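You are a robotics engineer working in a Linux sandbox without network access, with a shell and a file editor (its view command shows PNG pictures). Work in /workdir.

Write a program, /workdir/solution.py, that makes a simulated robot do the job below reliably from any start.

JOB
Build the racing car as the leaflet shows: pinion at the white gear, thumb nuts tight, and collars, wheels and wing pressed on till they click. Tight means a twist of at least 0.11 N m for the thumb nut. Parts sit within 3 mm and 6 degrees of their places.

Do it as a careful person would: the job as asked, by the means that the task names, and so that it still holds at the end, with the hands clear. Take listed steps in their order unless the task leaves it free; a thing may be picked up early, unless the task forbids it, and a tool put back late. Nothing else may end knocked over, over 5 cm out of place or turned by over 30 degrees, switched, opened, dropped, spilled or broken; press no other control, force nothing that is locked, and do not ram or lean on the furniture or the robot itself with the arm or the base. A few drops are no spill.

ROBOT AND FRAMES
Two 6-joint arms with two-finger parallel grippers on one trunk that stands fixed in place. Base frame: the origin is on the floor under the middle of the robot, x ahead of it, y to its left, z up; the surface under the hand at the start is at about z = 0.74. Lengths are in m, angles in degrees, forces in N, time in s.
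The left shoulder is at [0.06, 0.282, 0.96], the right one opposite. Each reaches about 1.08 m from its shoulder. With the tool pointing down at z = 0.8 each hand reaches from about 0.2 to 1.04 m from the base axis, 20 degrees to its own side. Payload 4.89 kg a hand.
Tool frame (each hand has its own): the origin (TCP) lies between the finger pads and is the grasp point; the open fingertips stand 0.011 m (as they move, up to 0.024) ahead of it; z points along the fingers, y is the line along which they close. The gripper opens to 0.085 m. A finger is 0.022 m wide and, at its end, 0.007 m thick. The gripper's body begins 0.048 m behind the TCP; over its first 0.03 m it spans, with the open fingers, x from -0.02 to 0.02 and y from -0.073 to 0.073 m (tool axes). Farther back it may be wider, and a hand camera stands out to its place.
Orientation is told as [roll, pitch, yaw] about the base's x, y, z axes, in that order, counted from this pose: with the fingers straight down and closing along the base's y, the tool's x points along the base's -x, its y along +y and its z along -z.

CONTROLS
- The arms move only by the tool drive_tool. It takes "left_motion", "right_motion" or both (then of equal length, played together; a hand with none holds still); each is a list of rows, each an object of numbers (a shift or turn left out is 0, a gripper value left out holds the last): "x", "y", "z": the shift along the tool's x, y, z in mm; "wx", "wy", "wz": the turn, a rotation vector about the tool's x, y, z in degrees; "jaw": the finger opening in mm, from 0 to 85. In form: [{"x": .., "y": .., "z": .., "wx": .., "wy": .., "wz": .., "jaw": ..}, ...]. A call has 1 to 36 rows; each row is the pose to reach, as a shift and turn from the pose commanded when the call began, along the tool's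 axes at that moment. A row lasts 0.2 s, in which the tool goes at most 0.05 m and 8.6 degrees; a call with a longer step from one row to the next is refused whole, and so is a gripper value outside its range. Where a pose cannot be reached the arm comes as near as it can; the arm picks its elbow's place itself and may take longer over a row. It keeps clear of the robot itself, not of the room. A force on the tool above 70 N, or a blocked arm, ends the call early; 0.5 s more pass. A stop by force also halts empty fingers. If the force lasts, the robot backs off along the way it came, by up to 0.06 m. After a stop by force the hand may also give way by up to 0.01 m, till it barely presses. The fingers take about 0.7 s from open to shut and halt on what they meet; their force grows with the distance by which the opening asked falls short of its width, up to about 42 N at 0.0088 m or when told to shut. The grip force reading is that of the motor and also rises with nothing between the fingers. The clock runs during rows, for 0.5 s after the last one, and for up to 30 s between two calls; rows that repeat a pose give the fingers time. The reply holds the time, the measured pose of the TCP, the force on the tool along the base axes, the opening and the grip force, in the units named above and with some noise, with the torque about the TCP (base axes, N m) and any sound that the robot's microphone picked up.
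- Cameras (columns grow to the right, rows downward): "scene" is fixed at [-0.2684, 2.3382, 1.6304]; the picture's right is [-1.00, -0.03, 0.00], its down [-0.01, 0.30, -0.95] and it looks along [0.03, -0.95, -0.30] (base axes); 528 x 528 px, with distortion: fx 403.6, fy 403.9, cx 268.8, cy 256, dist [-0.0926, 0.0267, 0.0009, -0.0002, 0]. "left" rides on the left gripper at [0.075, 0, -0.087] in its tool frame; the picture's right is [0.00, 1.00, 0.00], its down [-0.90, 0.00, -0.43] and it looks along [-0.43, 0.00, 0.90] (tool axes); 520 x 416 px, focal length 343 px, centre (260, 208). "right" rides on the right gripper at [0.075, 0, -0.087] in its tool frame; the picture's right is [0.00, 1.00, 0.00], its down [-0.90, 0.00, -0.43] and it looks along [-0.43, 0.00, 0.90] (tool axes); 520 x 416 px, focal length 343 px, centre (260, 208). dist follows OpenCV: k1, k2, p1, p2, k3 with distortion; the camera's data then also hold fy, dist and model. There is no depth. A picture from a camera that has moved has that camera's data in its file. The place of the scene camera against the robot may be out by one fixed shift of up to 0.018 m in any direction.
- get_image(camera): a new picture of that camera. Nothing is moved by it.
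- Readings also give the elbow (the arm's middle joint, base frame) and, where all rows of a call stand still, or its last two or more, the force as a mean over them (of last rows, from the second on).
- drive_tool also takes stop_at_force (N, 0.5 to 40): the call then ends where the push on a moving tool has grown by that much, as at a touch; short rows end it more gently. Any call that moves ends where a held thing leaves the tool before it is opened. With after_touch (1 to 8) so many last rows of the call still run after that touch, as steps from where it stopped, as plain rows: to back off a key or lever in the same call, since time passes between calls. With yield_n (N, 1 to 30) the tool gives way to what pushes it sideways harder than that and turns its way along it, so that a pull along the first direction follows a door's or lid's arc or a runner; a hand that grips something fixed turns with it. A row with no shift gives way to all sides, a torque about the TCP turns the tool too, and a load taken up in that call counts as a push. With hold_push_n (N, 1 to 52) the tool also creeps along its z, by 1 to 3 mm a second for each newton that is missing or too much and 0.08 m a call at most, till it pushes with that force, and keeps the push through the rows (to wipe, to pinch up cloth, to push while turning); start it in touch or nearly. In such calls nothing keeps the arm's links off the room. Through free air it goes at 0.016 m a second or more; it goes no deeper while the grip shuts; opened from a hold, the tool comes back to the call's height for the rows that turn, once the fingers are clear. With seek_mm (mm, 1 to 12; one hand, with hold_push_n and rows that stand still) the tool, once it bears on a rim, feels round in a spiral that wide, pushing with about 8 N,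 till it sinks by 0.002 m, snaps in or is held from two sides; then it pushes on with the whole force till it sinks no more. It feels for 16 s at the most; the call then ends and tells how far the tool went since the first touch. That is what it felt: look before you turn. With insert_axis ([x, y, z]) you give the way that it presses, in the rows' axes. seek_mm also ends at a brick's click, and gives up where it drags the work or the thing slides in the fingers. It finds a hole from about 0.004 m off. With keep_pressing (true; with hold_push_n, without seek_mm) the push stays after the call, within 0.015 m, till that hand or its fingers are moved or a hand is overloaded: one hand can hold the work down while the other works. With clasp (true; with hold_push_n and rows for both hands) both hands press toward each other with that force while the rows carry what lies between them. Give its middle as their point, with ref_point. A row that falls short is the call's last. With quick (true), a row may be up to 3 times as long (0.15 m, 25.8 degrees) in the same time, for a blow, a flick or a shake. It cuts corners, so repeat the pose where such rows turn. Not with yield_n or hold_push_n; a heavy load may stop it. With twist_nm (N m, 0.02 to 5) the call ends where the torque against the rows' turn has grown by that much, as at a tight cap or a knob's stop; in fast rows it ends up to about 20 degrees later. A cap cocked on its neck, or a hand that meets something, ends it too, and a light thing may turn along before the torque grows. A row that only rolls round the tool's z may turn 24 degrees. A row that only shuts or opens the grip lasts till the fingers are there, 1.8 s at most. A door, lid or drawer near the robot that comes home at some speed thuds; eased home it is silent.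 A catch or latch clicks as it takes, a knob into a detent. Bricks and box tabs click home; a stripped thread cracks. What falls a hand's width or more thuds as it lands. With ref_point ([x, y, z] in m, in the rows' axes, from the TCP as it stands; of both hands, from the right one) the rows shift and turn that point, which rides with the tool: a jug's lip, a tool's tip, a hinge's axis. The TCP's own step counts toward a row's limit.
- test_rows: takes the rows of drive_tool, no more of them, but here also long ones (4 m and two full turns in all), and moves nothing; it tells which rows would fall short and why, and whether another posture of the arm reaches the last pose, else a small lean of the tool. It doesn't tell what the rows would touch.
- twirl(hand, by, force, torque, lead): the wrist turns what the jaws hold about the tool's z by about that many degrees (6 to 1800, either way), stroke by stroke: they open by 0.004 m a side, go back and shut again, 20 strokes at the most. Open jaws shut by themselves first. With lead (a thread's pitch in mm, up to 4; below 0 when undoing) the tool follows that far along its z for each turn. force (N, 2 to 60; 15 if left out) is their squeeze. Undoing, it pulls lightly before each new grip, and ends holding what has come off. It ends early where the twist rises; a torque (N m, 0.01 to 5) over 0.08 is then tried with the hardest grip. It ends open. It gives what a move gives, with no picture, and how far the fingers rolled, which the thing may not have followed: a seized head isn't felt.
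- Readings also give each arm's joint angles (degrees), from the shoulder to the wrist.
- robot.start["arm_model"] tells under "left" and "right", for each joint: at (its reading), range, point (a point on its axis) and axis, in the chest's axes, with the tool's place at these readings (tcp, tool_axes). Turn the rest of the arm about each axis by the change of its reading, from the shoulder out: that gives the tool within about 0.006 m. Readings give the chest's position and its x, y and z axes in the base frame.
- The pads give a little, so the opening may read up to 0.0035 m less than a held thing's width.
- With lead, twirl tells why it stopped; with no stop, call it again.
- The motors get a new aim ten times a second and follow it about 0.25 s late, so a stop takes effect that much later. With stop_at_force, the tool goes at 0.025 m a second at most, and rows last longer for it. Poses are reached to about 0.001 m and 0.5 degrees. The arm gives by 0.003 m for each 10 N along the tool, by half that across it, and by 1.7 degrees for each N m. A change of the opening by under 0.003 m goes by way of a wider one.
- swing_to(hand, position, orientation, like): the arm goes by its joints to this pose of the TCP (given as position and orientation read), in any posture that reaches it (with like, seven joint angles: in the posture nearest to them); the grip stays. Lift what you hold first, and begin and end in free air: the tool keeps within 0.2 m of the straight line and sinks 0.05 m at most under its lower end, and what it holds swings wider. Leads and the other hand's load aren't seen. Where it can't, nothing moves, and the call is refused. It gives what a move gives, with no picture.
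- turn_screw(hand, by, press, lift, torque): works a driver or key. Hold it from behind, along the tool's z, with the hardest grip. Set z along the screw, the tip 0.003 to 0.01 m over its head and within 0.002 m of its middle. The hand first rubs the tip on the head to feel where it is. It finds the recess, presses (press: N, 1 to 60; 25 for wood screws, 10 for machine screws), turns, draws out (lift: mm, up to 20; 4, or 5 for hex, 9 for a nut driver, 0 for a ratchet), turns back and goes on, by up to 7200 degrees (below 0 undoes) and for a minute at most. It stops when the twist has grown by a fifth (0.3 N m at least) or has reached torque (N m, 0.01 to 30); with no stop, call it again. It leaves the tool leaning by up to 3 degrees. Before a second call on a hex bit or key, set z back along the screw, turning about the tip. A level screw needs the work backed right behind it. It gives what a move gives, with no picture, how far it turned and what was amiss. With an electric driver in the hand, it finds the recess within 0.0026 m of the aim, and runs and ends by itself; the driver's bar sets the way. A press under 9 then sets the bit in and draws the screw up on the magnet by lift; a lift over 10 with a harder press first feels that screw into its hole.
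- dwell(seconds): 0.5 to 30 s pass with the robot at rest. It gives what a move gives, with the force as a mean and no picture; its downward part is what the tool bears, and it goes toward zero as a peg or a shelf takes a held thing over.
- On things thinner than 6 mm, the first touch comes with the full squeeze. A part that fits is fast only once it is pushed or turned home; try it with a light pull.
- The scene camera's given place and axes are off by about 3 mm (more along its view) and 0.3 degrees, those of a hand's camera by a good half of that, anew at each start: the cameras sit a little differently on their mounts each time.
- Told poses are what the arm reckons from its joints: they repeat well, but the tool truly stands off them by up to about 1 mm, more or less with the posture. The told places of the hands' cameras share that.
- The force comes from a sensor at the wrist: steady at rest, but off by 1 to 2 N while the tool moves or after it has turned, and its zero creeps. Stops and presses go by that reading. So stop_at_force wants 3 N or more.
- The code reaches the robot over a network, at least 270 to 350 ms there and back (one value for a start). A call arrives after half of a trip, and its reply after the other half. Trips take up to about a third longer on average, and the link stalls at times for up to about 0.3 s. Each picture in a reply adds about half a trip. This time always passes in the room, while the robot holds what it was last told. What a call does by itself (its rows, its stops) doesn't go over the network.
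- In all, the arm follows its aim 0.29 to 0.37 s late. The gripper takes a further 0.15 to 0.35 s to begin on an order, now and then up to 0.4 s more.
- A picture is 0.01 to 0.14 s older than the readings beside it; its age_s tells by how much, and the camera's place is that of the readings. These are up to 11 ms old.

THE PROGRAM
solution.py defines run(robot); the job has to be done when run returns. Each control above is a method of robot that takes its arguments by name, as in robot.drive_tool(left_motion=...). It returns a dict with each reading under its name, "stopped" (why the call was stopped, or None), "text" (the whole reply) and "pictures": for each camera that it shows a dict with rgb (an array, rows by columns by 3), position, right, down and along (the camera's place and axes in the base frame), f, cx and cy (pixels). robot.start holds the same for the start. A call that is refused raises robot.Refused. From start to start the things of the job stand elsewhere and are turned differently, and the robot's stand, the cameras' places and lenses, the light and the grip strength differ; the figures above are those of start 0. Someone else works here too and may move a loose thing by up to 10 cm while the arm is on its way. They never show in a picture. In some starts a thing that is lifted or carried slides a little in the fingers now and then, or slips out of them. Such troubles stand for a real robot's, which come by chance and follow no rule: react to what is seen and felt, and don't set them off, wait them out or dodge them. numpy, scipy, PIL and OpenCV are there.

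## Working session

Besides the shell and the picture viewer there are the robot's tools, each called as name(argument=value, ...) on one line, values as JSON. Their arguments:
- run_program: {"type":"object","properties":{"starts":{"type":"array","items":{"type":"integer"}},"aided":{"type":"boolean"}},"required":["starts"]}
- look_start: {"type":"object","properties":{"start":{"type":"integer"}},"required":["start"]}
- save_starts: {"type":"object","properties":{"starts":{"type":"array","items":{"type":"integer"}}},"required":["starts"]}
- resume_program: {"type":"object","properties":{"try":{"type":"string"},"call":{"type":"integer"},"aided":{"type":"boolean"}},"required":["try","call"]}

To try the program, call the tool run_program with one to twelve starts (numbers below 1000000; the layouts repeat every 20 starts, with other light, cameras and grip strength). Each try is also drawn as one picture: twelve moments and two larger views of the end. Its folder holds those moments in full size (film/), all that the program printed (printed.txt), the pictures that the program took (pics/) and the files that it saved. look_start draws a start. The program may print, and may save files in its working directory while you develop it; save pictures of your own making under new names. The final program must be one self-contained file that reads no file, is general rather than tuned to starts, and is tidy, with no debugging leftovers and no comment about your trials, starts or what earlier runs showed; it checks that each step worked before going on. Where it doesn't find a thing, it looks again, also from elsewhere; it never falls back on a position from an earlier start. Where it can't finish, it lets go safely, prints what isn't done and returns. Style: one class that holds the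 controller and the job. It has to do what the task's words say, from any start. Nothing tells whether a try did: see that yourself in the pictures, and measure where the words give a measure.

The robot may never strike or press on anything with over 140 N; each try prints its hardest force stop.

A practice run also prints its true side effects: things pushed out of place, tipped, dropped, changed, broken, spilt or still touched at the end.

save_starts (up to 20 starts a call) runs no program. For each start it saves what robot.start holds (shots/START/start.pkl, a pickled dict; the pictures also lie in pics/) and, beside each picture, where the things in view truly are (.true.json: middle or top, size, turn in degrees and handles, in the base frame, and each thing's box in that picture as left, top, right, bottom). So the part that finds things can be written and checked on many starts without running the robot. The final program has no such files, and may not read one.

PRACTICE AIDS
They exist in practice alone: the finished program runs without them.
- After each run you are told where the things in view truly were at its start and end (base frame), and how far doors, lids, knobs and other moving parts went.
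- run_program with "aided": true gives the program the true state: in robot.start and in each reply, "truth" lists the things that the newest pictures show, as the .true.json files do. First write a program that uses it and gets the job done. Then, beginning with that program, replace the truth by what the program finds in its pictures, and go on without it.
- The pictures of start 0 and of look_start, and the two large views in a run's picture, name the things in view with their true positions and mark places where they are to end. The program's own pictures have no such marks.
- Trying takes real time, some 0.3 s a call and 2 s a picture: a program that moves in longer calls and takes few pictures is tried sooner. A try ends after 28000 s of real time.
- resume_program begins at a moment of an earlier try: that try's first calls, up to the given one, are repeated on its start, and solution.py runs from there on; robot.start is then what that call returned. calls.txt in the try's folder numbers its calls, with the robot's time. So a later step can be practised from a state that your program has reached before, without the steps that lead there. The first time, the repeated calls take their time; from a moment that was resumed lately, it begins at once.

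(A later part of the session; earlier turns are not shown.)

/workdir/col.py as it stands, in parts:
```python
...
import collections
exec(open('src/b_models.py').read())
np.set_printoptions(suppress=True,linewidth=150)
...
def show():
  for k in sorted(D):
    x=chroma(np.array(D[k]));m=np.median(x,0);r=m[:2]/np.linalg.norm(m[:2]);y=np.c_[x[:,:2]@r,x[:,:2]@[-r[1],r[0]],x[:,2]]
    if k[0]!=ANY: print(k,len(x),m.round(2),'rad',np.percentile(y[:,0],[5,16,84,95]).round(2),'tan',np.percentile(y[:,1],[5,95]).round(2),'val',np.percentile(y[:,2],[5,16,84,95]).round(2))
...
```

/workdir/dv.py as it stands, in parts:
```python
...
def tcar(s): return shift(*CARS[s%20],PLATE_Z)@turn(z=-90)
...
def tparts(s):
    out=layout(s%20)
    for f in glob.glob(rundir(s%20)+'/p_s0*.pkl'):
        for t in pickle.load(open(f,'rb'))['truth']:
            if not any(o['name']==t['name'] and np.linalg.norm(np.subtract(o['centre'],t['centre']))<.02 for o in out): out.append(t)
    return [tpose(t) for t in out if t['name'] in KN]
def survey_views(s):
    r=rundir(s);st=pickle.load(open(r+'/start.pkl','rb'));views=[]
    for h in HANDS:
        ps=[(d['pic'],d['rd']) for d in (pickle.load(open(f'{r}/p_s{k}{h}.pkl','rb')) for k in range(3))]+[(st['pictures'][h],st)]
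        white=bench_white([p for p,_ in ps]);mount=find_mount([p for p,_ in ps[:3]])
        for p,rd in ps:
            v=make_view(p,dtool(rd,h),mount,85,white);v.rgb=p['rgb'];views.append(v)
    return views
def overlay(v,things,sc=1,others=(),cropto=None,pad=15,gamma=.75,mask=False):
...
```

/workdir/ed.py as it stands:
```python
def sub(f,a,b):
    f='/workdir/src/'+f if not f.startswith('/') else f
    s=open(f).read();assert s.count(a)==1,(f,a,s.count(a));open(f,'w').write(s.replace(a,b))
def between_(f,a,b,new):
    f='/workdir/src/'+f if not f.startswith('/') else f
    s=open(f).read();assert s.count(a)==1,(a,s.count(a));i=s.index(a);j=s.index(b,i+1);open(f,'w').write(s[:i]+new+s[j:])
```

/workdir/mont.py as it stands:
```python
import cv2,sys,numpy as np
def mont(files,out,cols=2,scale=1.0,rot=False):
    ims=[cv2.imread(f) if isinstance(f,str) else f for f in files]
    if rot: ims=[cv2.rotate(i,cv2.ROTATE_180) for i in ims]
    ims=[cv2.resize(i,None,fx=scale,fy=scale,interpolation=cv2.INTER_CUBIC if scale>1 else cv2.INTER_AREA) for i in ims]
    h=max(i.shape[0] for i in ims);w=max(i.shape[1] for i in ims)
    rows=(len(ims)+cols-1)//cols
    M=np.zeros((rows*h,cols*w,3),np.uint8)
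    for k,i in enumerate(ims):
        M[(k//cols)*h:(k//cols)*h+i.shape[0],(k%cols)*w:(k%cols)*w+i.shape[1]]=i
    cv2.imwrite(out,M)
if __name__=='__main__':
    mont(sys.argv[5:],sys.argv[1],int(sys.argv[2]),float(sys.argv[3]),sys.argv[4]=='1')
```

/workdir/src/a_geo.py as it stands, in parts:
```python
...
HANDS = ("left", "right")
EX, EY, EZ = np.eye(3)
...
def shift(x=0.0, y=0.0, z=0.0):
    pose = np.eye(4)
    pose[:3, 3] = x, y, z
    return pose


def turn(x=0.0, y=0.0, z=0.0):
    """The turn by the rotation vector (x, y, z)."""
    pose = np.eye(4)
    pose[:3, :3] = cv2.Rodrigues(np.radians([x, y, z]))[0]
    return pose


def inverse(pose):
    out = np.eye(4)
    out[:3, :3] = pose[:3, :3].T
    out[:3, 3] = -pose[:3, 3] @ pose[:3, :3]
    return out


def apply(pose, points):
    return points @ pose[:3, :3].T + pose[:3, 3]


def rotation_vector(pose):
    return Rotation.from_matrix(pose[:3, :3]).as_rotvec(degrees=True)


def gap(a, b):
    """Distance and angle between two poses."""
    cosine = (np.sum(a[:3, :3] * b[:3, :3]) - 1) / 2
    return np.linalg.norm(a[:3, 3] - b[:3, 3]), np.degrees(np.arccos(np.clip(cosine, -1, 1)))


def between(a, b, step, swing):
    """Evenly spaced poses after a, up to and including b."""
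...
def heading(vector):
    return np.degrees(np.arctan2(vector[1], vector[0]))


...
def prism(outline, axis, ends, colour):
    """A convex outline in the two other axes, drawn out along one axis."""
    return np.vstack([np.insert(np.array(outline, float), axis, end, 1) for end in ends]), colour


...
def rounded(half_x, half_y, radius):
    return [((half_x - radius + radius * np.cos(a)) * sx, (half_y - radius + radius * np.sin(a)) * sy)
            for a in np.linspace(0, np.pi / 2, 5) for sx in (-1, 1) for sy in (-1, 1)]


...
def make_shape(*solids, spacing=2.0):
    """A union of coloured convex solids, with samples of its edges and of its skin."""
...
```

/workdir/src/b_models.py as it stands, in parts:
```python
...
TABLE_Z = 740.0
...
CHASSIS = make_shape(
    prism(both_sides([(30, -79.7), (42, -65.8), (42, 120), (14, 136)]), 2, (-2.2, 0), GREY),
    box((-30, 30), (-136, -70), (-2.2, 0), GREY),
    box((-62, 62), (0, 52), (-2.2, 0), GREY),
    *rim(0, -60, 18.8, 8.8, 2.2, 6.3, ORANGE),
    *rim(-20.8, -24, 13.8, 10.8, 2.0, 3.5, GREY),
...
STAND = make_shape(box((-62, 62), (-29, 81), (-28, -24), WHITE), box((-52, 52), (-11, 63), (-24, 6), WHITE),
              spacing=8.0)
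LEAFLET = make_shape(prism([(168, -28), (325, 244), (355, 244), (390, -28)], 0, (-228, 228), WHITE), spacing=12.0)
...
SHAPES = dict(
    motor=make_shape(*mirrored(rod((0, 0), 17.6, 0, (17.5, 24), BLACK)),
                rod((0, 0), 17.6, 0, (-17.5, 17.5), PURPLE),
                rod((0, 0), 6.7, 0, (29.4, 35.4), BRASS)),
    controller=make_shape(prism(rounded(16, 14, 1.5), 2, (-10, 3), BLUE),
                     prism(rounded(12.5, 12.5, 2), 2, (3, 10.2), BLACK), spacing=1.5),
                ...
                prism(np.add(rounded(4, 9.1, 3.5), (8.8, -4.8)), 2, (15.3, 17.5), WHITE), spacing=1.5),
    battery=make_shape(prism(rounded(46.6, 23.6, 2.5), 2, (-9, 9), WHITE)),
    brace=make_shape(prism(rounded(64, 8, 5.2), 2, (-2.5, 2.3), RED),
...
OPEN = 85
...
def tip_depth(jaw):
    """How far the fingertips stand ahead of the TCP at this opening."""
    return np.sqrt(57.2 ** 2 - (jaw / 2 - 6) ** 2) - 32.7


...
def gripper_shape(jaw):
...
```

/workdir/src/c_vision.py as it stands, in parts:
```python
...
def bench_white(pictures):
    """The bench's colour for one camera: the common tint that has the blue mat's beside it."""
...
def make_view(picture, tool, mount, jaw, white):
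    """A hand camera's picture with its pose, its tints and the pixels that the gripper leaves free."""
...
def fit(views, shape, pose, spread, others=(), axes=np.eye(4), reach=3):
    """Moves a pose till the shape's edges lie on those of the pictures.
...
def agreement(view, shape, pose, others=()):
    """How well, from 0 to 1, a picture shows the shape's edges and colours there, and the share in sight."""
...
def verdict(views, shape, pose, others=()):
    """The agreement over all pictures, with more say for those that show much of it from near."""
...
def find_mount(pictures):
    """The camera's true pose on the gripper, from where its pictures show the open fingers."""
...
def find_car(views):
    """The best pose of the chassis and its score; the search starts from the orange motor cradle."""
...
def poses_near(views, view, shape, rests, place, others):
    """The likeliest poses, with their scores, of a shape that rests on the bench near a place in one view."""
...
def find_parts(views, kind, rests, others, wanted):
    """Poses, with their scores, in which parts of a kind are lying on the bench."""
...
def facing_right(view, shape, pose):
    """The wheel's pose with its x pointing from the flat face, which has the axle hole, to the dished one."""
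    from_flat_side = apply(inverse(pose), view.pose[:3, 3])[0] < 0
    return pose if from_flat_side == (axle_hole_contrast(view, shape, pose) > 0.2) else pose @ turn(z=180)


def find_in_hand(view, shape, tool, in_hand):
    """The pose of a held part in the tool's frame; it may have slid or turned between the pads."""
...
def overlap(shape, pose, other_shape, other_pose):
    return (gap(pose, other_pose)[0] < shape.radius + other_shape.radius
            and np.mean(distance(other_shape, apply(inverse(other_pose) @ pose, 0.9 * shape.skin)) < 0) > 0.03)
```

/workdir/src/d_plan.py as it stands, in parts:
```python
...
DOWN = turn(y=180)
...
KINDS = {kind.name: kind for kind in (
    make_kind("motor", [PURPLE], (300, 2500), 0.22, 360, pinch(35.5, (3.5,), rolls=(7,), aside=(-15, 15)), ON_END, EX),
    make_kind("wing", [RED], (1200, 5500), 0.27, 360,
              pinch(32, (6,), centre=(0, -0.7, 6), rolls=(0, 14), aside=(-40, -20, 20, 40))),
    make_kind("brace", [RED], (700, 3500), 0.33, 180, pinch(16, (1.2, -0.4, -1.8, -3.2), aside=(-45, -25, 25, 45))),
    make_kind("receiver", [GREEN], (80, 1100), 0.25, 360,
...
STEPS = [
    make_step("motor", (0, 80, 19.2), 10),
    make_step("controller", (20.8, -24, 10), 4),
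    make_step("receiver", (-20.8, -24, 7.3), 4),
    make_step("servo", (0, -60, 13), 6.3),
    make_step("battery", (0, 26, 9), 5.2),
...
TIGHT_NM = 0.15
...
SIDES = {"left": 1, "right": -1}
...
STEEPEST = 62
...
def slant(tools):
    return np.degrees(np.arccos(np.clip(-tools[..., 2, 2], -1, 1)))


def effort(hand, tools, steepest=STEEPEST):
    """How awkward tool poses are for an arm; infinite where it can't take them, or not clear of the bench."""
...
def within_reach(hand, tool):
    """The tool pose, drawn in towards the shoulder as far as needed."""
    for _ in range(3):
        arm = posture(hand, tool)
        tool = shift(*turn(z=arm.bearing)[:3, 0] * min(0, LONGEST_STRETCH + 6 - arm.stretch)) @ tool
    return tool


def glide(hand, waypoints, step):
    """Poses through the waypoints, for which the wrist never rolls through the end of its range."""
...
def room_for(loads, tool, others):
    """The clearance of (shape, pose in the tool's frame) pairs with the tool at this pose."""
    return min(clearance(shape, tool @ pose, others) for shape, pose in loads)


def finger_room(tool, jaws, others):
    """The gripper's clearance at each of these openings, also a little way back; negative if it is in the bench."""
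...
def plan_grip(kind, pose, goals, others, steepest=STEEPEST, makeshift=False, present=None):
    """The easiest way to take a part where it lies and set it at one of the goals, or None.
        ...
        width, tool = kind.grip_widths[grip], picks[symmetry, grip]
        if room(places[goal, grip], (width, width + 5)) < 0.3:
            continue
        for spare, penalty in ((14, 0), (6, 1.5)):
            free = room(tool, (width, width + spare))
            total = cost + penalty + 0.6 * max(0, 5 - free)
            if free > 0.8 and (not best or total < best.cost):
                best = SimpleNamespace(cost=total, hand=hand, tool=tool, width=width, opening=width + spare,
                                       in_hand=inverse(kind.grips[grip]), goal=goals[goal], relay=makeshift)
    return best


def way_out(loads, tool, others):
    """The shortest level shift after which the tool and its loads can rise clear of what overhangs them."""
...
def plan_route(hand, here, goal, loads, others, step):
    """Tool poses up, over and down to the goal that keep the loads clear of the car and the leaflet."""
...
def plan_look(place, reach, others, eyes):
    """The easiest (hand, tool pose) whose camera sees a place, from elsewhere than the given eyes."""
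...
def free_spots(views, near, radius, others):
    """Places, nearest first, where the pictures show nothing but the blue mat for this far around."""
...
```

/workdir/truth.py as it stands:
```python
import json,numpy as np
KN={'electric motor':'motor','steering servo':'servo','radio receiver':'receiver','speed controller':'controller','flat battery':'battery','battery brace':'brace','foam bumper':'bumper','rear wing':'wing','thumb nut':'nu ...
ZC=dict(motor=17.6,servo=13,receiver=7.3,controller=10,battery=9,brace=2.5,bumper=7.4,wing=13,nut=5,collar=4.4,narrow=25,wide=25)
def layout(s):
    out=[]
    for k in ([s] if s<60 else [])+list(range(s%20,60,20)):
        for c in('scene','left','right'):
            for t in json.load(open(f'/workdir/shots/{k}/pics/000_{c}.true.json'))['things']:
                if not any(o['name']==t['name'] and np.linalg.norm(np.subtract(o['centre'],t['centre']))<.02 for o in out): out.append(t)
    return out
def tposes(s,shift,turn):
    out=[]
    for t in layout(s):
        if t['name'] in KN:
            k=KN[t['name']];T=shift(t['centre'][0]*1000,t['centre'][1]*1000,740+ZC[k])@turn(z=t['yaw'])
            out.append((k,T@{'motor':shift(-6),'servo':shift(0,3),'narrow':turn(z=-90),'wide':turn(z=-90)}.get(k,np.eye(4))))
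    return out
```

```bash
cd /workdir && python - <<'EOF'
from ed import *
sub('b_models.py',"    battery=make_shape(prism(rounded(46.6, 23.6, 2.5), 2, (-9, 9), WHITE)),",
"""    battery=make_shape(prism(rounded(46.6, 23.6, 2.5), 2, (-9, 8.9), ANY),
                       prism(rounded(46.4, 23.4, 2.5), 2, (8, 9), WHITE)),""")
EOF
cat > src/e_job.py <<'EOF'
# ---------------------------------------------------------------- the job

STATIONS = [(720, 300, 1080, -15), (640, 280, 1060, 0), (440, 330, 1060, 0), (480, 90, 1060, 0)]
NUDGES = [(0, 0), (0, 0), (1, 0), (-1, 0), (0, 0.9), (0, -0.9), (2, 0), (-2, 0),
          (1.2, 1), (-1.2, -1), (1.2, -1), (-1.2, 1), (3, 0), (-3, 0)]
ATTEMPTS = 12


class CarBuilder:
    """Drives the two arms through the leaflet's steps."""

    def __init__(self, robot):
        self.robot = robot
        self.state = robot.start
        self.cameras = {}
        self.overview = []
        self.car = None
        self.parts = []
        self.grip = None
        self.clicked = False

    # ---- readings and moves

    def tool(self, hand):
        pose = shift(*np.multiply(self.state[hand + "_position"], 1000))
        pose[:3, :3] = Rotation.from_euler("xyz", self.state[hand + "_orientation"], degrees=True).as_matrix()
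        return pose @ DOWN

    def jaw(self, hand):
        return self.state[hand + "_gripper_width"] * 1000

    def holding(self):
        return bool(self.grip) and abs(self.jaw(self.grip.hand) - self.grip.width) < 4

    def things(self, without=None):
        """All that is known to stand on the bench, as (shape, pose) pairs."""
        fixed = [] if self.car is None else [(shape, self.car) for shape in (CHASSIS, STAND, LEAFLET)]
        return fixed + [(part.kind.shape, part.pose) for part in self.parts if part.known and part is not without]

    def call(self, control, **arguments):
        self.state = getattr(self.robot, control)(**arguments)
        heard = str(self.state.get("heard"))
        if "snap" in heard or "pop" in heard:
            self.clicked = heard.rfind("snap") > heard.rfind("pop")

    def drive(self, hand, poses, jaw=None, **options):
        """Moves the tool through the poses; tells whether it got there without a stop."""
        for start in range(0, len(poses), 36):
            moves = inverse(self.tool(hand)) @ np.array(poses[start:start + 36])
            rows = [dict(zip(("x", "y", "z", "wx", "wy", "wz"), map(float, (*move[:3, 3], *rotation_vector(move)))),
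                         **({} if jaw is None else {"jaw": float(jaw)})) for move in moves]
            self.call("drive_tool", **{hand + "_motion": rows}, **options)
            if self.state["stopped"]:
                return False
        return True

    def line(self, hand, goal, step=5, jaw=None, force=10):
        """A straight move that ends at a touch."""
        return self.drive(hand, between(self.tool(hand), goal, step, 5) + [goal], jaw, stop_at_force=force)

    def settle(self, hand, goal):
        """A straight move, repeated till the tool is right at the goal."""
        for _ in range(3):
            if not self.line(hand, goal, force=8):
                return False
            if gap(self.tool(hand), goal)[0] < 0.4:
                break
        return True

    def set_jaw(self, hand, jaw):
        self.drive(hand, [self.tool(hand)] * 2, jaw)

    def loads(self, hand):
        if self.holding() and self.grip.hand == hand:
            return [(gripper_shape(round(self.grip.width)), np.eye(4)), (self.grip.shape, self.grip.in_hand)]
        return [(gripper_shape(OPEN), np.eye(4))]

    def travel(self, hand, goal):
        """Goes to the goal over everything on the bench; an empty hand opens on its way."""
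        loads = self.loads(hand)
        step, jaw = (24, None) if len(loads) > 1 else (42, OPEN)
        return self.drive(hand, plan_route(hand, self.tool(hand), goal, loads, self.things(), step), jaw)

    def park(self, hand):
        goal = shift(380, 470 * SIDES[hand], 1040) @ DOWN
        if gap(self.tool(hand), goal)[0] > 20:
            self.travel(hand, goal)

    def standoff(self, hand, tool):
        """The pose behind a grip from which the open hand sees the part."""
        for back in (65, 85, 110, 140):
            pose = within_reach(hand, tool @ shift(z=-back))
            if finger_room(pose, (OPEN, OPEN), self.things()) > 6:
                break
        return pose

    def withdraw(self, hand, jaw):
        """Opens the fingers so far and draws them back."""
        self.grip = None
        self.set_jaw(hand, jaw)
        tool = self.tool(hand)
        for force in (10, 20):
            if self.line(hand, tool @ shift(z=-25), force=force):
                break
        self.drive(hand, between(self.tool(hand), self.standoff(hand, tool), 15, 5))

    # ---- looking

    def photo(self, hand):
        return self.robot.get_image(camera=hand)["pictures"][hand]

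    def look(self, hand):
        mount, white = self.cameras[hand]
        return make_view(self.photo(hand), self.tool(hand), mount, self.jaw(hand), white)

    def look_from(self, hand, tool):
        self.park(HANDS[hand == "left"])
        self.travel(hand, tool)
        return self.look(hand)

    def look_around(self, place, reach, count, views=()):
        """The views given, and so many more of a place, each from a new side."""
        views = list(views)
        for _ in range(count):
            stance = plan_look(place, reach, self.things(), [view.pose[:3, 3] for view in views])
            if stance:
                views.append(self.look_from(*stance))
        return views

    def survey(self, offset=0):
        """Pictures the whole bench with both hands; the first time, it also calibrates their cameras."""
        self.overview = []
        for hand in HANDS:
            shots = [] if hand in self.cameras else [(self.robot.start["pictures"][hand], self.tool(hand))]
            for x, y, z, pitch in STATIONS:
                self.travel(hand, shift(x, (y + offset) * SIDES[hand], z) @ turn(y=pitch) @ DOWN)
                shots.append((self.photo(hand), self.tool(hand)))
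            if hand not in self.cameras:
                pictures = [picture for picture, _ in shots]
                self.cameras[hand] = find_mount(pictures[1:]), bench_white(pictures)
            mount, white = self.cameras[hand]
            self.overview += [make_view(picture, tool, mount, OPEN, white) for picture, tool in shots]
            self.park(hand)

    def take_stock(self):
        """Finds the chassis, and as many of the parts as the first pictures show."""
        for offset in (0, -70, 70):
            self.survey(offset)
            score, car = find_car(self.overview)
            if score > 0.2:
                break
        else:
            return False
        self.car = car
        self.parts = [SimpleNamespace(kind=step.kind, pose=None, known=False, step=None) for step in STEPS]
        for _, rivals in itertools.groupby(KINDS.values(), lambda kind: kind.keys):
            found = [(score, pose, kind) for kind in rivals
                     for score, pose in find_parts(self.overview, kind, kind.rests[:1], self.things(), self.near_car)]
            for _, pose, kind in sorted(found, key=first, reverse=True):
                missing = [part for part in self.parts if part.kind is kind and not part.known]
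                if missing and not any(overlap(kind.shape, pose, *thing) for thing in self.things()):
                    missing[0].pose, missing[0].known = pose, True
        return True

    def near_car(self, place):
        return abs(apply(inverse(self.car), place)[0]) < 450

    def search(self, part):
        """Looks for a part where it was last, then all over the bench, and then under the car's sides."""
        last, views = part.pose, []

        def wanted(place):
            return self.near_car(place) or (last is not None and np.linalg.norm(place - last[:3, 3]) < 160)

        for stage in ("near", "near", "bench", "car", "bench"):
            if stage == "near" and last is not None:
                views = self.look_around(np.r_[last[:2, 3], TABLE_Z + 15], 270, 2, views)
            elif stage == "car":
                for side in (-1, 1):
                    views = self.look_around(apply(self.car, np.array([60 * side, -40, -20])), 300, 2, views)
            elif stage == "bench":
                for hand in HANDS:
                    self.park(hand)
                self.survey(-70 if len(views) < 5 else 70)
                views += self.overview
            found = find_parts(views, part.kind, part.kind.rests, self.things(), wanted)
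            if found:
                part.pose, part.known = max(found, key=first)[1], True
                return True
        return False

    def refine(self, part, view):
        """Takes a loose part's pose from a close view; tells whether the part is still there."""
        kind, place = part.kind, part.pose[:3, 3]
        rests = [(shift(*-place[:2]) @ part.pose, 360)]
        score, pose = max(poses_near([view], view, kind.shape, rests, place, self.things(part)), key=first)
        part.known = score > kind.least
        if part.known:
            part.pose = facing_right(view, kind.shape, pose) if kind.is_wheel else pose
        return part.known

    def sits(self, step, part, views):
        """Whether the views show the part at its seat."""
        shape, others = part.kind.shape, self.things(part)
        car = fit(views, CHASSIS, self.car, (1.5, 1.5, 0.7, 0.1, 0.1, 0.3), self.things()[3:])
        pose = fit(views, shape, car @ step.seat, (2, 2, 1, 3, 3, 3), others, reach=5)
        off, angle = gap(pose, car @ step.seat)
        return verdict(views, shape, pose, others) > 0.7 * part.kind.least and off < 2.5 and angle < 4

    # ---- handling

    def spare_poses(self, part, rest):
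        """Poses on a free spot of the mat in which to put a part down."""
        near = (part.pose[:3, 3] + self.car[:3, 3]) / 2
        spots = free_spots(self.overview, near, part.kind.shape.radius + 18, self.things(part))
        return [shift(*spot[:2]) @ turn(z=yaw) @ rest for spot in itertools.islice(spots, 1) for yaw in range(0, 360, 45)]

    def plan(self, step, part, present):
        """A grip that takes the part to its seat, or else to a spot where it lies better."""
        kind, others = part.kind, self.things(part)
        steepest = 2 if step.fastening == "screw" else STEEPEST
        grip = plan_grip(kind, part.pose, [self.car @ step.seat], others, steepest, present=present)
        for rest, _ in kind.rests[kind.is_wheel:]:
            goals = [] if grip else self.spare_poses(part, rest)
            if goals:
                grip = plan_grip(kind, part.pose, goals, others, makeshift=True, present=present)
        return grip

    def aim(self, step, part):
        """Brings a hand over the part and looks at it till the grip fits what is seen; gives that grip."""
        present, eyes = None, []
        for _ in range(5):
            grip = self.plan(step, part, present)
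            if grip and present and present[0] == grip.hand and gap(present[1], grip.tool)[1] < 25:
                return grip
            if grip:
                present = grip.hand, self.standoff(grip.hand, grip.tool)
            else:
                present = plan_look(part.pose[:3, 3], 200, self.things(), eyes)
            if not present:
                break
            view = self.look_from(*present)
            eyes.append(view.pose[:3, 3])
            if not self.refine(part, view):
                break
        part.known = False
        return None

    def pick(self, part, grip):
        """Takes the part and draws it out from under whatever overhangs it."""
        hand, others = grip.hand, self.things(part)
        self.set_jaw(hand, grip.opening)
        self.drive(hand, glide(hand, [self.tool(hand), self.standoff(hand, grip.tool), grip.tool @ shift(z=-45)], 15))
        if self.settle(hand, grip.tool):
            error = inverse(self.tool(hand)) @ grip.tool
            grip.in_hand = shift(error[0, 3], 0, error[2, 3]) @ turn(y=rotation_vector(error)[1]) @ grip.in_hand
            self.grip = grip
            self.set_jaw(hand, 0)
        if not self.holding():
            self.withdraw(hand, grip.opening)
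            return False
        part.known = False
        offset = way_out(self.loads(hand), grip.tool, others)
        for move in [1.5 * EZ, offset + 1.5 * EZ] * bool(offset.any()) + [offset + 20 * EZ]:
            if not self.line(hand, shift(*move) @ grip.tool, force=14):
                self.let_go(part)
                return False
        return True

    def let_go(self, part):
        """Notes where the part is left, or where it was when it slipped, and draws the hand back."""
        grip = self.grip
        part.pose, part.known = self.tool(grip.hand) @ grip.in_hand, self.holding()
        self.withdraw(grip.hand, grip.width + 5)

    def set_down(self, part):
        """Puts the held part on a free spot."""
        grip, hand = self.grip, self.grip.hand
        if self.holding():
            goals = [grip.goal] if grip.relay else self.spare_poses(part, part.kind.rests[part.kind.is_wheel][0])
            goal = min(goals or [part.pose], key=lambda pose: effort(hand, pose @ inverse(grip.in_hand)))
            tool = goal @ inverse(grip.in_hand)
            if self.travel(hand, shift(z=25) @ tool) and self.line(hand, shift(z=5) @ tool, force=8):
                self.line(hand, shift(z=-3) @ tool, 1, force=4)
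        self.let_go(part)
        if part.known:
            part.pose = goal

    def push_home(self, step, seated):
        """Feeds the held part along its way, towards this tool pose; tells whether it went on."""
        hand, way = self.grip.hand, self.car[:3, :3] @ step.way

        def at(short):
            return shift(*(-short * way)) @ seated

        def shortfall():
            return (seated - self.tool(hand))[:3, 3] @ way

        self.clicked = False
        depths = [step.entry + 2.5]
        while depths[-1] > (0.3 if step.fastening == "click" else -2):
            depths.append(depths[-1] - (2 if 5 < depths[-1] < step.entry - 7 else 0.8))
        if not self.settle(hand, at(depths[0])):
            return False
        self.drive(hand, [at(short) for short in depths], stop_at_force=4)
        if not self.holding() or (shortfall() > max(step.entry - 2.7, 2.2) and not self.clicked):
            return False
        if step.fastening == "click":
            for short in (-0.8, -1.6, -2.4, -3.4):
                if self.holding() and not self.clicked:
                    self.line(hand, at(short), 0.8, force=12)
            return self.clicked
        if not step.fastening and shortfall() > 2.2:
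            self.line(hand, at(-2), 1, force=10)
        return self.holding() and (step.fastening == "screw" or shortfall() < 2.2)

    def tighten(self, seated):
        """Runs the thumb nut down its stud; tells whether it came tight on the brace."""
        hand = self.grip.hand
        for by in (240, 1800, 900):
            self.call("twirl", hand=hand, by=by, torque=TIGHT_NM, lead=1.0)
            tool = self.tool(hand)
            if "torque asked" in str(self.state["stopped"]):
                return tool[2, 3] - seated[2, 3] < 3.5
            stud = (seated @ self.grip.in_hand)[:2, 3]
            self.settle(hand, shift(*(stud - tool[:2, 3])) @ tool)
        return False

    def mount(self, step, part):
        """Carries the held part to the car, fits it there and lets go; tells whether it went on."""
        grip, hand, car = self.grip, self.grip.hand, self.car
        way = car[:3, :3] @ step.way
        back = shift(*(-(step.entry + 8) * way))
        if not self.travel(hand, back @ car @ step.seat @ inverse(grip.in_hand)):
            return False
        for ahead, aside in NUDGES:
            tool = self.tool(hand)
            if not (ahead or aside):
                view = self.look(hand)
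                grip.in_hand = find_in_hand(view, grip.shape, tool, grip.in_hand)
                hiding = [(grip.shape, tool @ grip.in_hand)] + self.things()[3:]
                car = fit([view], CHASSIS, self.car, (1.5, 1.5, 0.5, 0.1, 0.1, 0.3), hiding, reach=4)
            nudge = shift(*(ahead * np.cross(way, tool[:3, 1]) + aside * tool[:3, 1]))
            seated = nudge @ car @ step.seat @ inverse(grip.in_hand)
            if self.push_home(step, seated):
                fastened = step.fastening != "screw" or self.tighten(seated)
                self.withdraw(hand, max(self.jaw(hand), grip.width + 5))
                part.pose, part.known = self.car @ step.seat, fastened
                return fastened
            if not (self.holding() and self.line(hand, back @ seated, force=20)):
                break
        return False

    def inspect(self, step, part, views):
        """Whether the part sits right, by these views or else by some more from close by."""
        part.known = (self.sits(step, part, views)
                      or self.sits(step, part, self.look_around(part.pose[:3, 3], 200, 2)))
        part.step = step if part.known else None
        return part.known

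    def complete(self, step):
        """Does one step of the leaflet, starting it again after whatever goes wrong."""
        seat = self.car @ step.seat
        for _ in range(ATTEMPTS):
            part = min((part for part in self.parts if part.kind is step.kind and not part.step),
                       key=lambda part: gap(part.pose, seat)[0] if part.known else 0)
            if not (part.known or self.search(part)):
                return False
            grip = self.aim(step, part)
            if not (grip and self.pick(part, grip)):
                continue
            if not grip.relay and self.mount(step, part):
                if self.inspect(step, part, [self.look(grip.hand)]):
                    return True
            elif self.grip:
                self.set_down(part)
        return False

    def build(self):
        if not self.take_stock():
            print("Not done: the chassis was not found.")
            return
        for step in STEPS:
            if not self.complete(step):
                break
        for hand in HANDS:
            self.park(hand)
        missing = [part.kind.name for part in self.parts if not part.step]
        print("Not fitted: " + ", ".join(missing) if missing else "The car is built.")


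def run(robot):
    CarBuilder(robot).build()
EOF
python - <<'EOF'
import sys;sys.path.insert(0,'/workdir')
from ed import *
sub('d_plan.py',"in_hand=inverse(kind.grips[grip]), goal=goals[goal], relay=makeshift)","shape=kind.shape, in_hand=inverse(kind.grips[grip]), goal=goals[goal],\n                                       relay=makeshift)")
EOF
cat > t5.py <<'EOF'
from dv import *
for s in map(int,sys.argv[1:]):
    t0=time.time();b=CarBuilder(SimpleNamespace(start={}));b.car=car=tcar(s);b.overview=survey_views(s)
    b.parts=[SimpleNamespace(kind=KINDS[k],pose=T,known=True,step=None) for k,T in tparts(s)];out=f'{s}:'
    for step in STEPS:
        goal=car@step.seat;p=min((p for p in b.parts if p.kind is step.kind and not p.step),key=lambda p:gap(p.pose,goal)[0])
        out+=' '+p.kind.name[:4]
        for _ in range(2):
            g=b.plan(step,p,None);oth=b.things(p)
            if g:
                pl=g.goal@inverse(g.in_hand);loads=[(gripper_shape(round(g.width)),np.eye(4)),(g.shape,g.in_hand)];wo=way_out(loads,g.tool,oth)
                out+=f' {g.hand[0]}{g.cost:.0f}'+(f'[{slant(g.tool):.0f},{slant(pl):.0f}]' if max(slant(g.tool),slant(pl))>7.5 else '')+(f'out{wo[:2].round()}' if wo.any() else '')
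                here=shift(*wo+20*EZ)@g.tool
                r=plan_route(g.hand,here,shift(*(-(step.entry+8)*car[:3,:3]@step.way))@pl,loads,oth,24)
                c=min(room_for(loads,T,oth) for T in r[:-3]);so=finger_room(b.standoff(g.hand,g.tool),(85,85),oth)
                if c<4 or so<6: out+=f'!c{c:.0f},{so:.0f}'
                if g.relay: out+=f'RELAY{g.goal[:2,3]}';p.pose=g.goal;continue
            else: out+=' NONE'
            break
        p.pose=goal;p.step=step
    print(out,f'{time.time()-t0:.0f}s',flush=True)
EOF
(python t5.py 0 2 4 5 6 8 > /tmp/a.txt 2>&1 & python t5.py 11 13 15 16 18 19 > /tmp/b.txt 2>&1; wait; cat /tmp/a.txt /tmp/b.txt)
```

```text
0: moto l8 cont r6 rece l8 serv l7 batt r8 brac r7 nut r7 nut r7 bump l7 coll l6 coll r5 narr r6 narr r7 wide r8 wide l9 wing l10[14,14] 3s
2: moto l8 cont r5 rece l7 serv l5 batt r7out[12.  0.] brac r6 nut r6 nut r7 bump l5 coll l4 coll r5 narr r6 narr l6 wide r7 wide l7 wing l10[14,14] 3s
4: moto r9 cont r6 rece r8 serv r6 batt r8 brac r8 nut r7 nut r9[8,8]RELAY[ 840. -225.] r7 bump l6 coll l7 coll r6 narr r7 narr r7 wide r9 wide l11[15,15] wing l15[20,20] 4s
5: moto l7 cont r7 rece l16[30,30]RELAY[840. 125.] l8 serv l6 batt r6 brac r7 nut r7 nut r7 bump l6 coll r5 coll l5 narr r7 narr l7 wide r10[15,0] wide l8 wing l10 5s
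6: moto l7 cont NONE rece l8 serv l6 batt l7 brac r8 nut r10[8,8]RELAY[840.   0.] l8 nut r10 bump l6 coll l5 coll l6 narr l6 narr l7 wide l10[15,0] wide l8 wing l10[14,14] 19s
8: moto l8 cont NONE rece l8 serv l8 batt r6 brac r7 nut r7 nut r8 bump l6 coll r5 coll l5 narr r7 narr r6 wide r8 wide l9 wing l10[14,14] 5s
11: moto r8 cont r6 rece l8 serv l6 batt r8out[ -3. -12.] brac r7 nut r6 nut r7 bump l6 coll r5 coll l5 narr r6 narr r7 wide r7 wide l8 wing l9 3s
13: moto l6 cont r6 rece l6 serv l5 batt r5 brac l7out[ 17. -17.]!c4,30 nut r7 nut r7 bump l5 coll l5 coll r5 narr l6 narr l5 wide l7 wide l7 wing l8 3s
15: moto l6 cont l6 rece l8 serv l10 batt l6 brac r8 nut r7 nut r8 bump l10[8,8]out[ 6. 23.]RELAY[690. 350.] l6 coll r6 coll l5 narr r7 narr l6 wide r9 wide l8 wing l8 5s
16: moto l8 cont r5 rece l7 serv l7 batt r6out[-24.  42.] brac r5 nut r6 nut r6 bump r5 coll r5 coll r4 narr r5 narr r6 wide r7 wide r7 wing l10[14,14] 3s
18: moto l7 cont r6 rece l8 serv l7 batt r7 brac r6 nut r8[8,8]RELAY[ 790. -175.] r7 nut r7 bump l6 coll r5 coll l5 narr r6 narr r6 wide r7 wide r9[15,0] wing l8 5s
19: moto l6 cont r6 rece l7 serv l5 batt l6out[-6. 23.] brac r8 nut r7 nut r12[15,15]RELAY[790. -50.] l7 bump l5 coll l5 coll r5 narr l7 narr l6 wide r9 wide l7 wing l8 5s
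```

```bash
cd /workdir && cat > t7.py <<'EOF'
from dv import *
ims=[]
for s in (6,8):
    car=tcar(s);P=tparts(s);T=[p for k,p in P if k=='controller'][0]
    oth=[(CHASSIS,car),(STAND,car),(LEAFLET,car)]+[(SHAPES[k],p) for k,p in P if k!='controller']
    print(s,(inverse(car)@T)[:3,3],heading((inverse(car)@T)[:3,0]))
    R=[]
    for yaw,w in ((0,28),(180,28),(90,32),(270,32)):
      for along in range(-21,22,3):
        for roll in (0,-10,10,-20,20):
          for lean in range(-60,61,10):
            for d in (3.5,0):
                tool=T@turn(z=yaw)@shift(along)@turn(x=roll)@DOWN@turn(y=lean)@shift(z=d-tip_depth(w))
                e=min(effort(h,tool) for h in HANDS)
                if np.isfinite(e): R.append((finger_room(tool,(w,w+6),oth),yaw,along,roll,lean,d))
    R=np.array(R)
    for roll in (0,10,20):
        for al in (0,9,15,18,21):
            q=R[(abs(R[:,3])==roll)&(abs(R[:,2])<=al)];print(roll,al,q[q[:,0].argmax()])
    vs=survey_views(s)
    r=sorted([(agreement(v,SHAPES['controller'],T,oth),i) for i,v in enumerate(vs)],key=lambda x:-x[0][1])[:2]
    ims+=[overlay(vs[i],[(LEAFLET,car)],1.5) for _,i in r]
mont(ims,'v/a.png',2)
EOF
python t7.py
```

```text
6 [ 38.  -92.  -17.7] 122.0
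0 0 [-1.   0.   0.   0.  60.   3.5]
0 9 [-1.   0.  -9.   0.  60.   3.5]
0 15 [ -1.    0.  -15.    0.   60.    3.5]
0 18 [ -0.38 180.    18.     0.    50.     3.5 ]
0 21 [ -0.38 180.    18.     0.    50.     3.5 ]
10 0 [ -1.    0.    0.  -10.  -50.    3.5]
10 9 [ -1.    0.   -9.  -10.  -50.    3.5]
10 15 [ -1.    0.  -15.  -10.  -50.    3.5]
10 18 [ -1.    0.  -18.  -10.  -50.    3.5]
10 21 [ -0.59   0.   -21.    10.   -40.     0.  ]
20 0 [ -1.    0.    0.  -20.  -40.    3.5]
20 9 [ -1.    0.   -9.  -20.  -40.    3.5]
20 15 [ -1.    0.  -15.  -20.  -40.    3.5]
20 18 [ -1.    0.  -18.  -20.  -40.    3.5]
20 21 [ -1.    0.  -21.  -20.  -40.    3.5]
8 [285.  279.  -17.7] 90.0
0 0 [ -1.32   0.     0.     0.   -10.     3.5 ]
0 9 [ -1.18   0.     3.     0.   -10.     3.5 ]
0 15 [ -1.18   0.     3.     0.   -10.     3.5 ]
0 18 [ -0.97   0.    18.     0.   -20.     3.5 ]
0 21 [ -0.94   0.   -21.     0.   -40.     0.  ]
10 0 [ 30.  90.   0. -10. -40.   0.]
10 9 [ 30.  90.  -9. -10. -30.   0.]
10 15 [ 30.  90. -15. -10. -30.   0.]
10 18 [ 30.  90. -18. -10. -30.   0.]
10 21 [ 30.  90. -21. -10. -30.   0.]
20 0 [ 25.37   0.     0.    20.   -10.     0.  ]
20 9 [ 25.94   0.     3.    20.   -10.     0.  ]
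20 15 [ 30.  90. -15. -20. -10.   0.]
20 18 [ 30.  90. -18. -20. -10.   0.]
20 21 [ 30.  90. -21. -20. -10.   0.]
```

View /workdir/v/a.png

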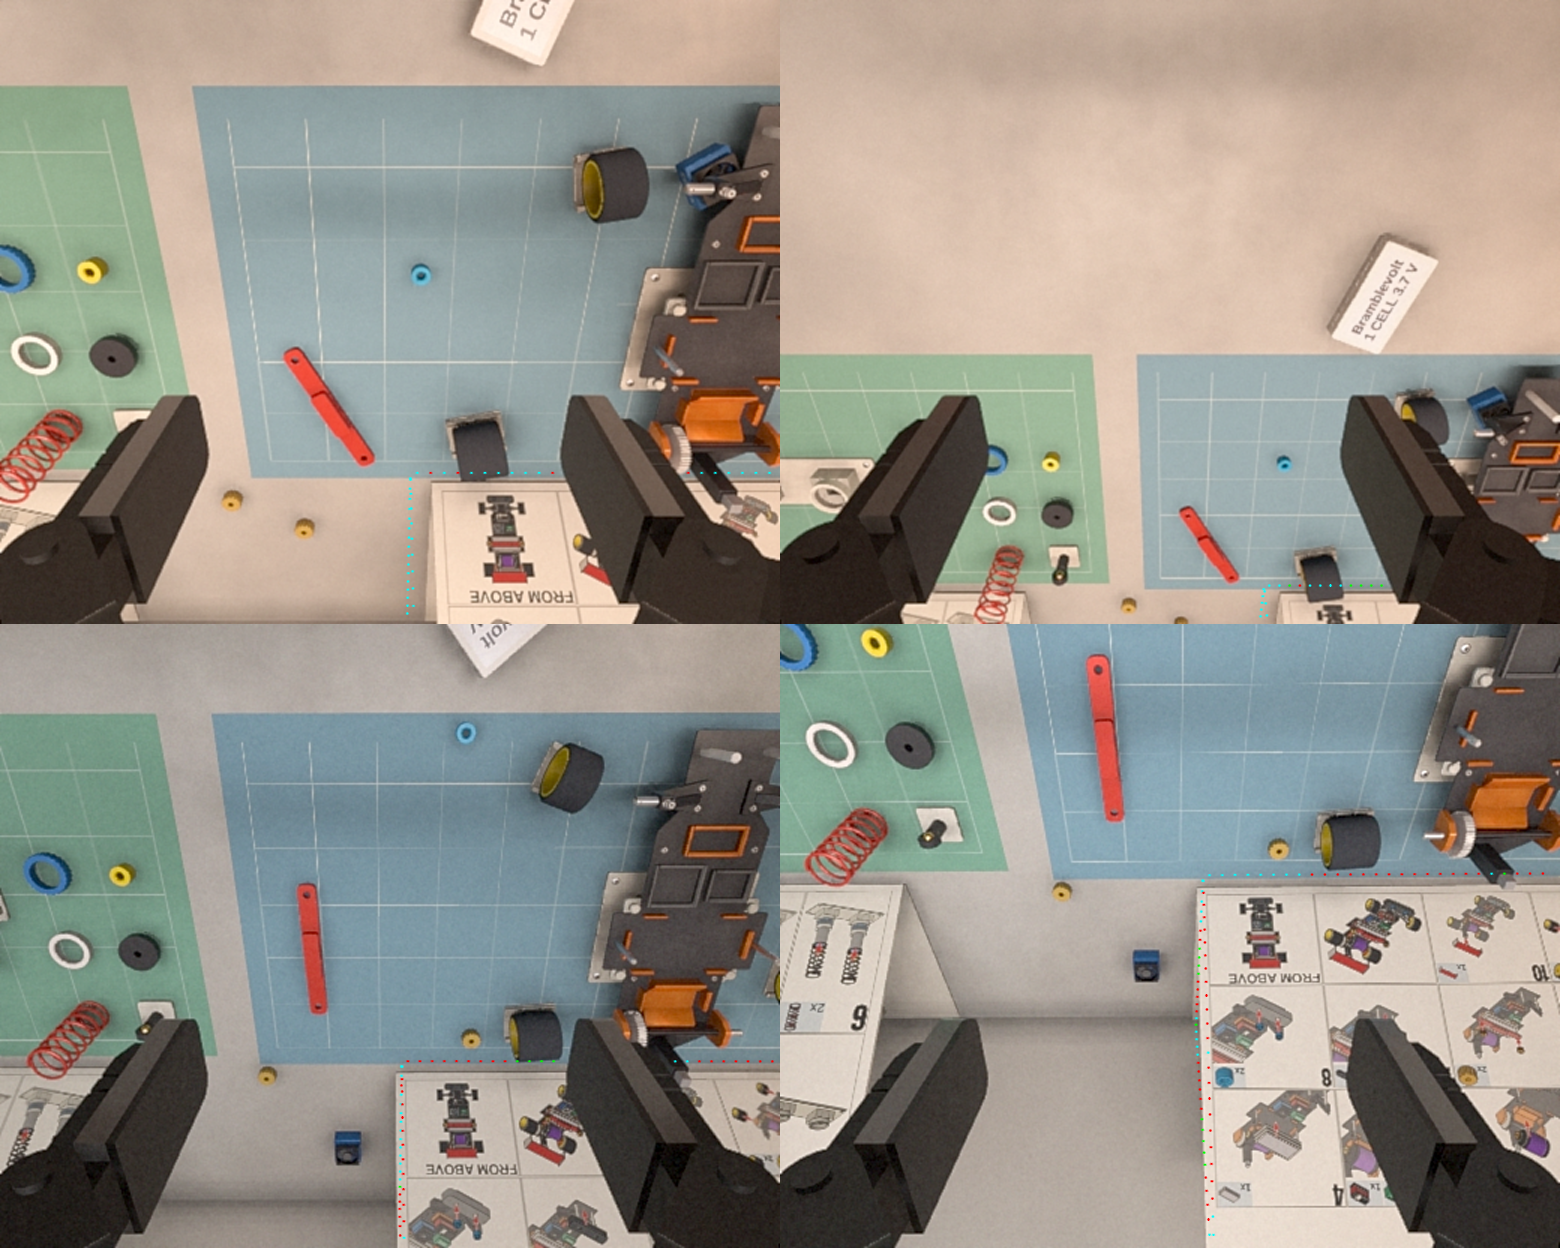

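```bash
cd /workdir && cat > t7.py <<'EOF'
from dv import *
s=6;car=tcar(s);P=tparts(s);T=[p for k,p in P if k=='controller'][0]
for k,p in P:
    if gap(p,T)[0]<150: print(k,(inverse(car)@p)[:3,3],heading((inverse(car)@p)[:3,0]))
skip=('controller','narrow') if sys.argv[1]=='1' else ('controller',)
oth=[(CHASSIS,car),(STAND,car),(LEAFLET,car)]+[(SHAPES[k],p) for k,p in P if k not in skip]
R=[]
for yaw0 in (0,90,180,270):
 for dy in (0,-12,12,-24,24,-45):
  yaw=yaw0+dy;w=round(28*abs(np.cos(np.radians(yaw)))+32*abs(np.sin(np.radians(yaw))))
  for along in range(-18,19,3):
    for roll in (0,-10,10):
      for lean in range(-60,61,10):
        for d in (3.5,0):
            tool=T@turn(z=yaw)@shift(along)@turn(x=roll)@DOWN@turn(y=lean)@shift(z=d-tip_depth(w))
            e=min(effort(h,tool) for h in HANDS)
            if np.isfinite(e): R.append((finger_room(tool,(w,w+5),oth),yaw0,dy,along,roll,lean,d))
R=np.array(R)
for dy in (0,12,24,45):
  for roll in (0,10):
    for al in (9,12,15,18):
        q=R[(abs(R[:,2])==dy)&(abs(R[:,4])==roll)&(abs(R[:,3])<=al)];b=q[q[:,0].argmax()]
        if b[0]>0: print(sys.argv[1],dy,roll,al,b)
EOF
python t7.py 1 > /tmp/a.txt & python t7.py 0; wait; cat /tmp/a.txt
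```

```text
controller [ 38.  -92.  -17.7] 122.0
narrow [106.  -89.   -2.7] 9.0
0 12 10 18 [  0.16  90.   -12.   -18.    10.   -30.     0.  ]
0 24 0 15 [  0.72  90.   -24.   -15.     0.   -20.     0.  ]
0 24 0 18 [  3.19  90.   -24.   -18.     0.   -20.     0.  ]
0 24 10 12 [  0.04  90.   -24.   -12.    10.   -30.     0.  ]
0 24 10 15 [  2.17  90.   -24.   -15.    10.   -20.     0.  ]
0 24 10 18 [  3.82  90.   -24.   -18.    10.   -20.     0.  ]
0 45 0 9 [  3.71  90.   -45.    -9.     0.   -20.     0.  ]
0 45 0 12 [  4.93  90.   -45.   -12.     0.   -20.     0.  ]
0 45 0 15 [  4.93  90.   -45.   -12.     0.   -20.     0.  ]
0 45 0 18 [  4.93  90.   -45.   -12.     0.   -20.     0.  ]
0 45 10 9 [  3.08  90.   -45.    -9.   -10.   -20.     0.  ]
0 45 10 12 [  4.61  90.   -45.   -12.   -10.   -20.     0.  ]
0 45 10 15 [  4.61  90.   -45.   -15.   -10.   -20.     0.  ]
0 45 10 18 [  4.61  90.   -45.   -18.   -10.   -20.     0.  ]
controller [ 38.  -92.  -17.7] 122.0
narrow [106.  -89.   -2.7] 9.0
1 0 0 15 [  0.14 270.     0.    15.     0.    60.     0.  ]
1 0 0 18 [  1.36 270.     0.    18.     0.    60.     0.  ]
1 12 0 12 [  1.36 270.   -12.    12.     0.    60.     0.  ]
1 12 0 15 [  2.71 270.   -12.    15.     0.    60.     0.  ]
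1 12 0 18 [  3.86 270.   -12.    18.     0.    60.     0.  ]
1 12 10 18 [  0.31  90.   -12.   -18.    10.   -30.     0.  ]
1 24 0 9 [  2.89 270.   -24.     9.     0.    60.     0.  ]
1 24 0 12 [  4.2 270.  -24.   12.    0.   60.    0. ]
1 24 0 15 [  6.04 270.   -24.    15.     0.    60.     0.  ]
1 24 0 18 [  8.03 270.   -24.    18.     0.    60.     0.  ]
1 24 10 12 [  2.43  90.   -24.   -12.    10.   -30.     0.  ]
1 24 10 15 [  4.92  90.   -24.   -15.    10.   -30.     0.  ]
1 24 10 18 [  7.42  90.   -24.   -18.    10.   -30.     0.  ]
1 45 0 9 [  7.77 270.   -45.     9.     0.    60.     0.  ]
1 45 0 12 [ 10.05 270.   -45.    12.     0.    60.     0.  ]
1 45 0 15 [ 10.12  90.   -45.   -15.     0.   -50.     3.5 ]
1 45 0 18 [ 10.31 270.   -45.    18.     0.    60.     0.  ]
1 45 10 9 [  4.05  90.   -45.    -9.   -10.   -30.     0.  ]
1 45 10 12 [  5.75  90.   -45.   -12.    10.   -30.     0.  ]
1 45 10 15 [  7.84  90.   -45.   -15.    10.   -30.     0.  ]
1 45 10 18 [ 10.19  90.   -45.   -18.    10.   -30.     0.  ]
```

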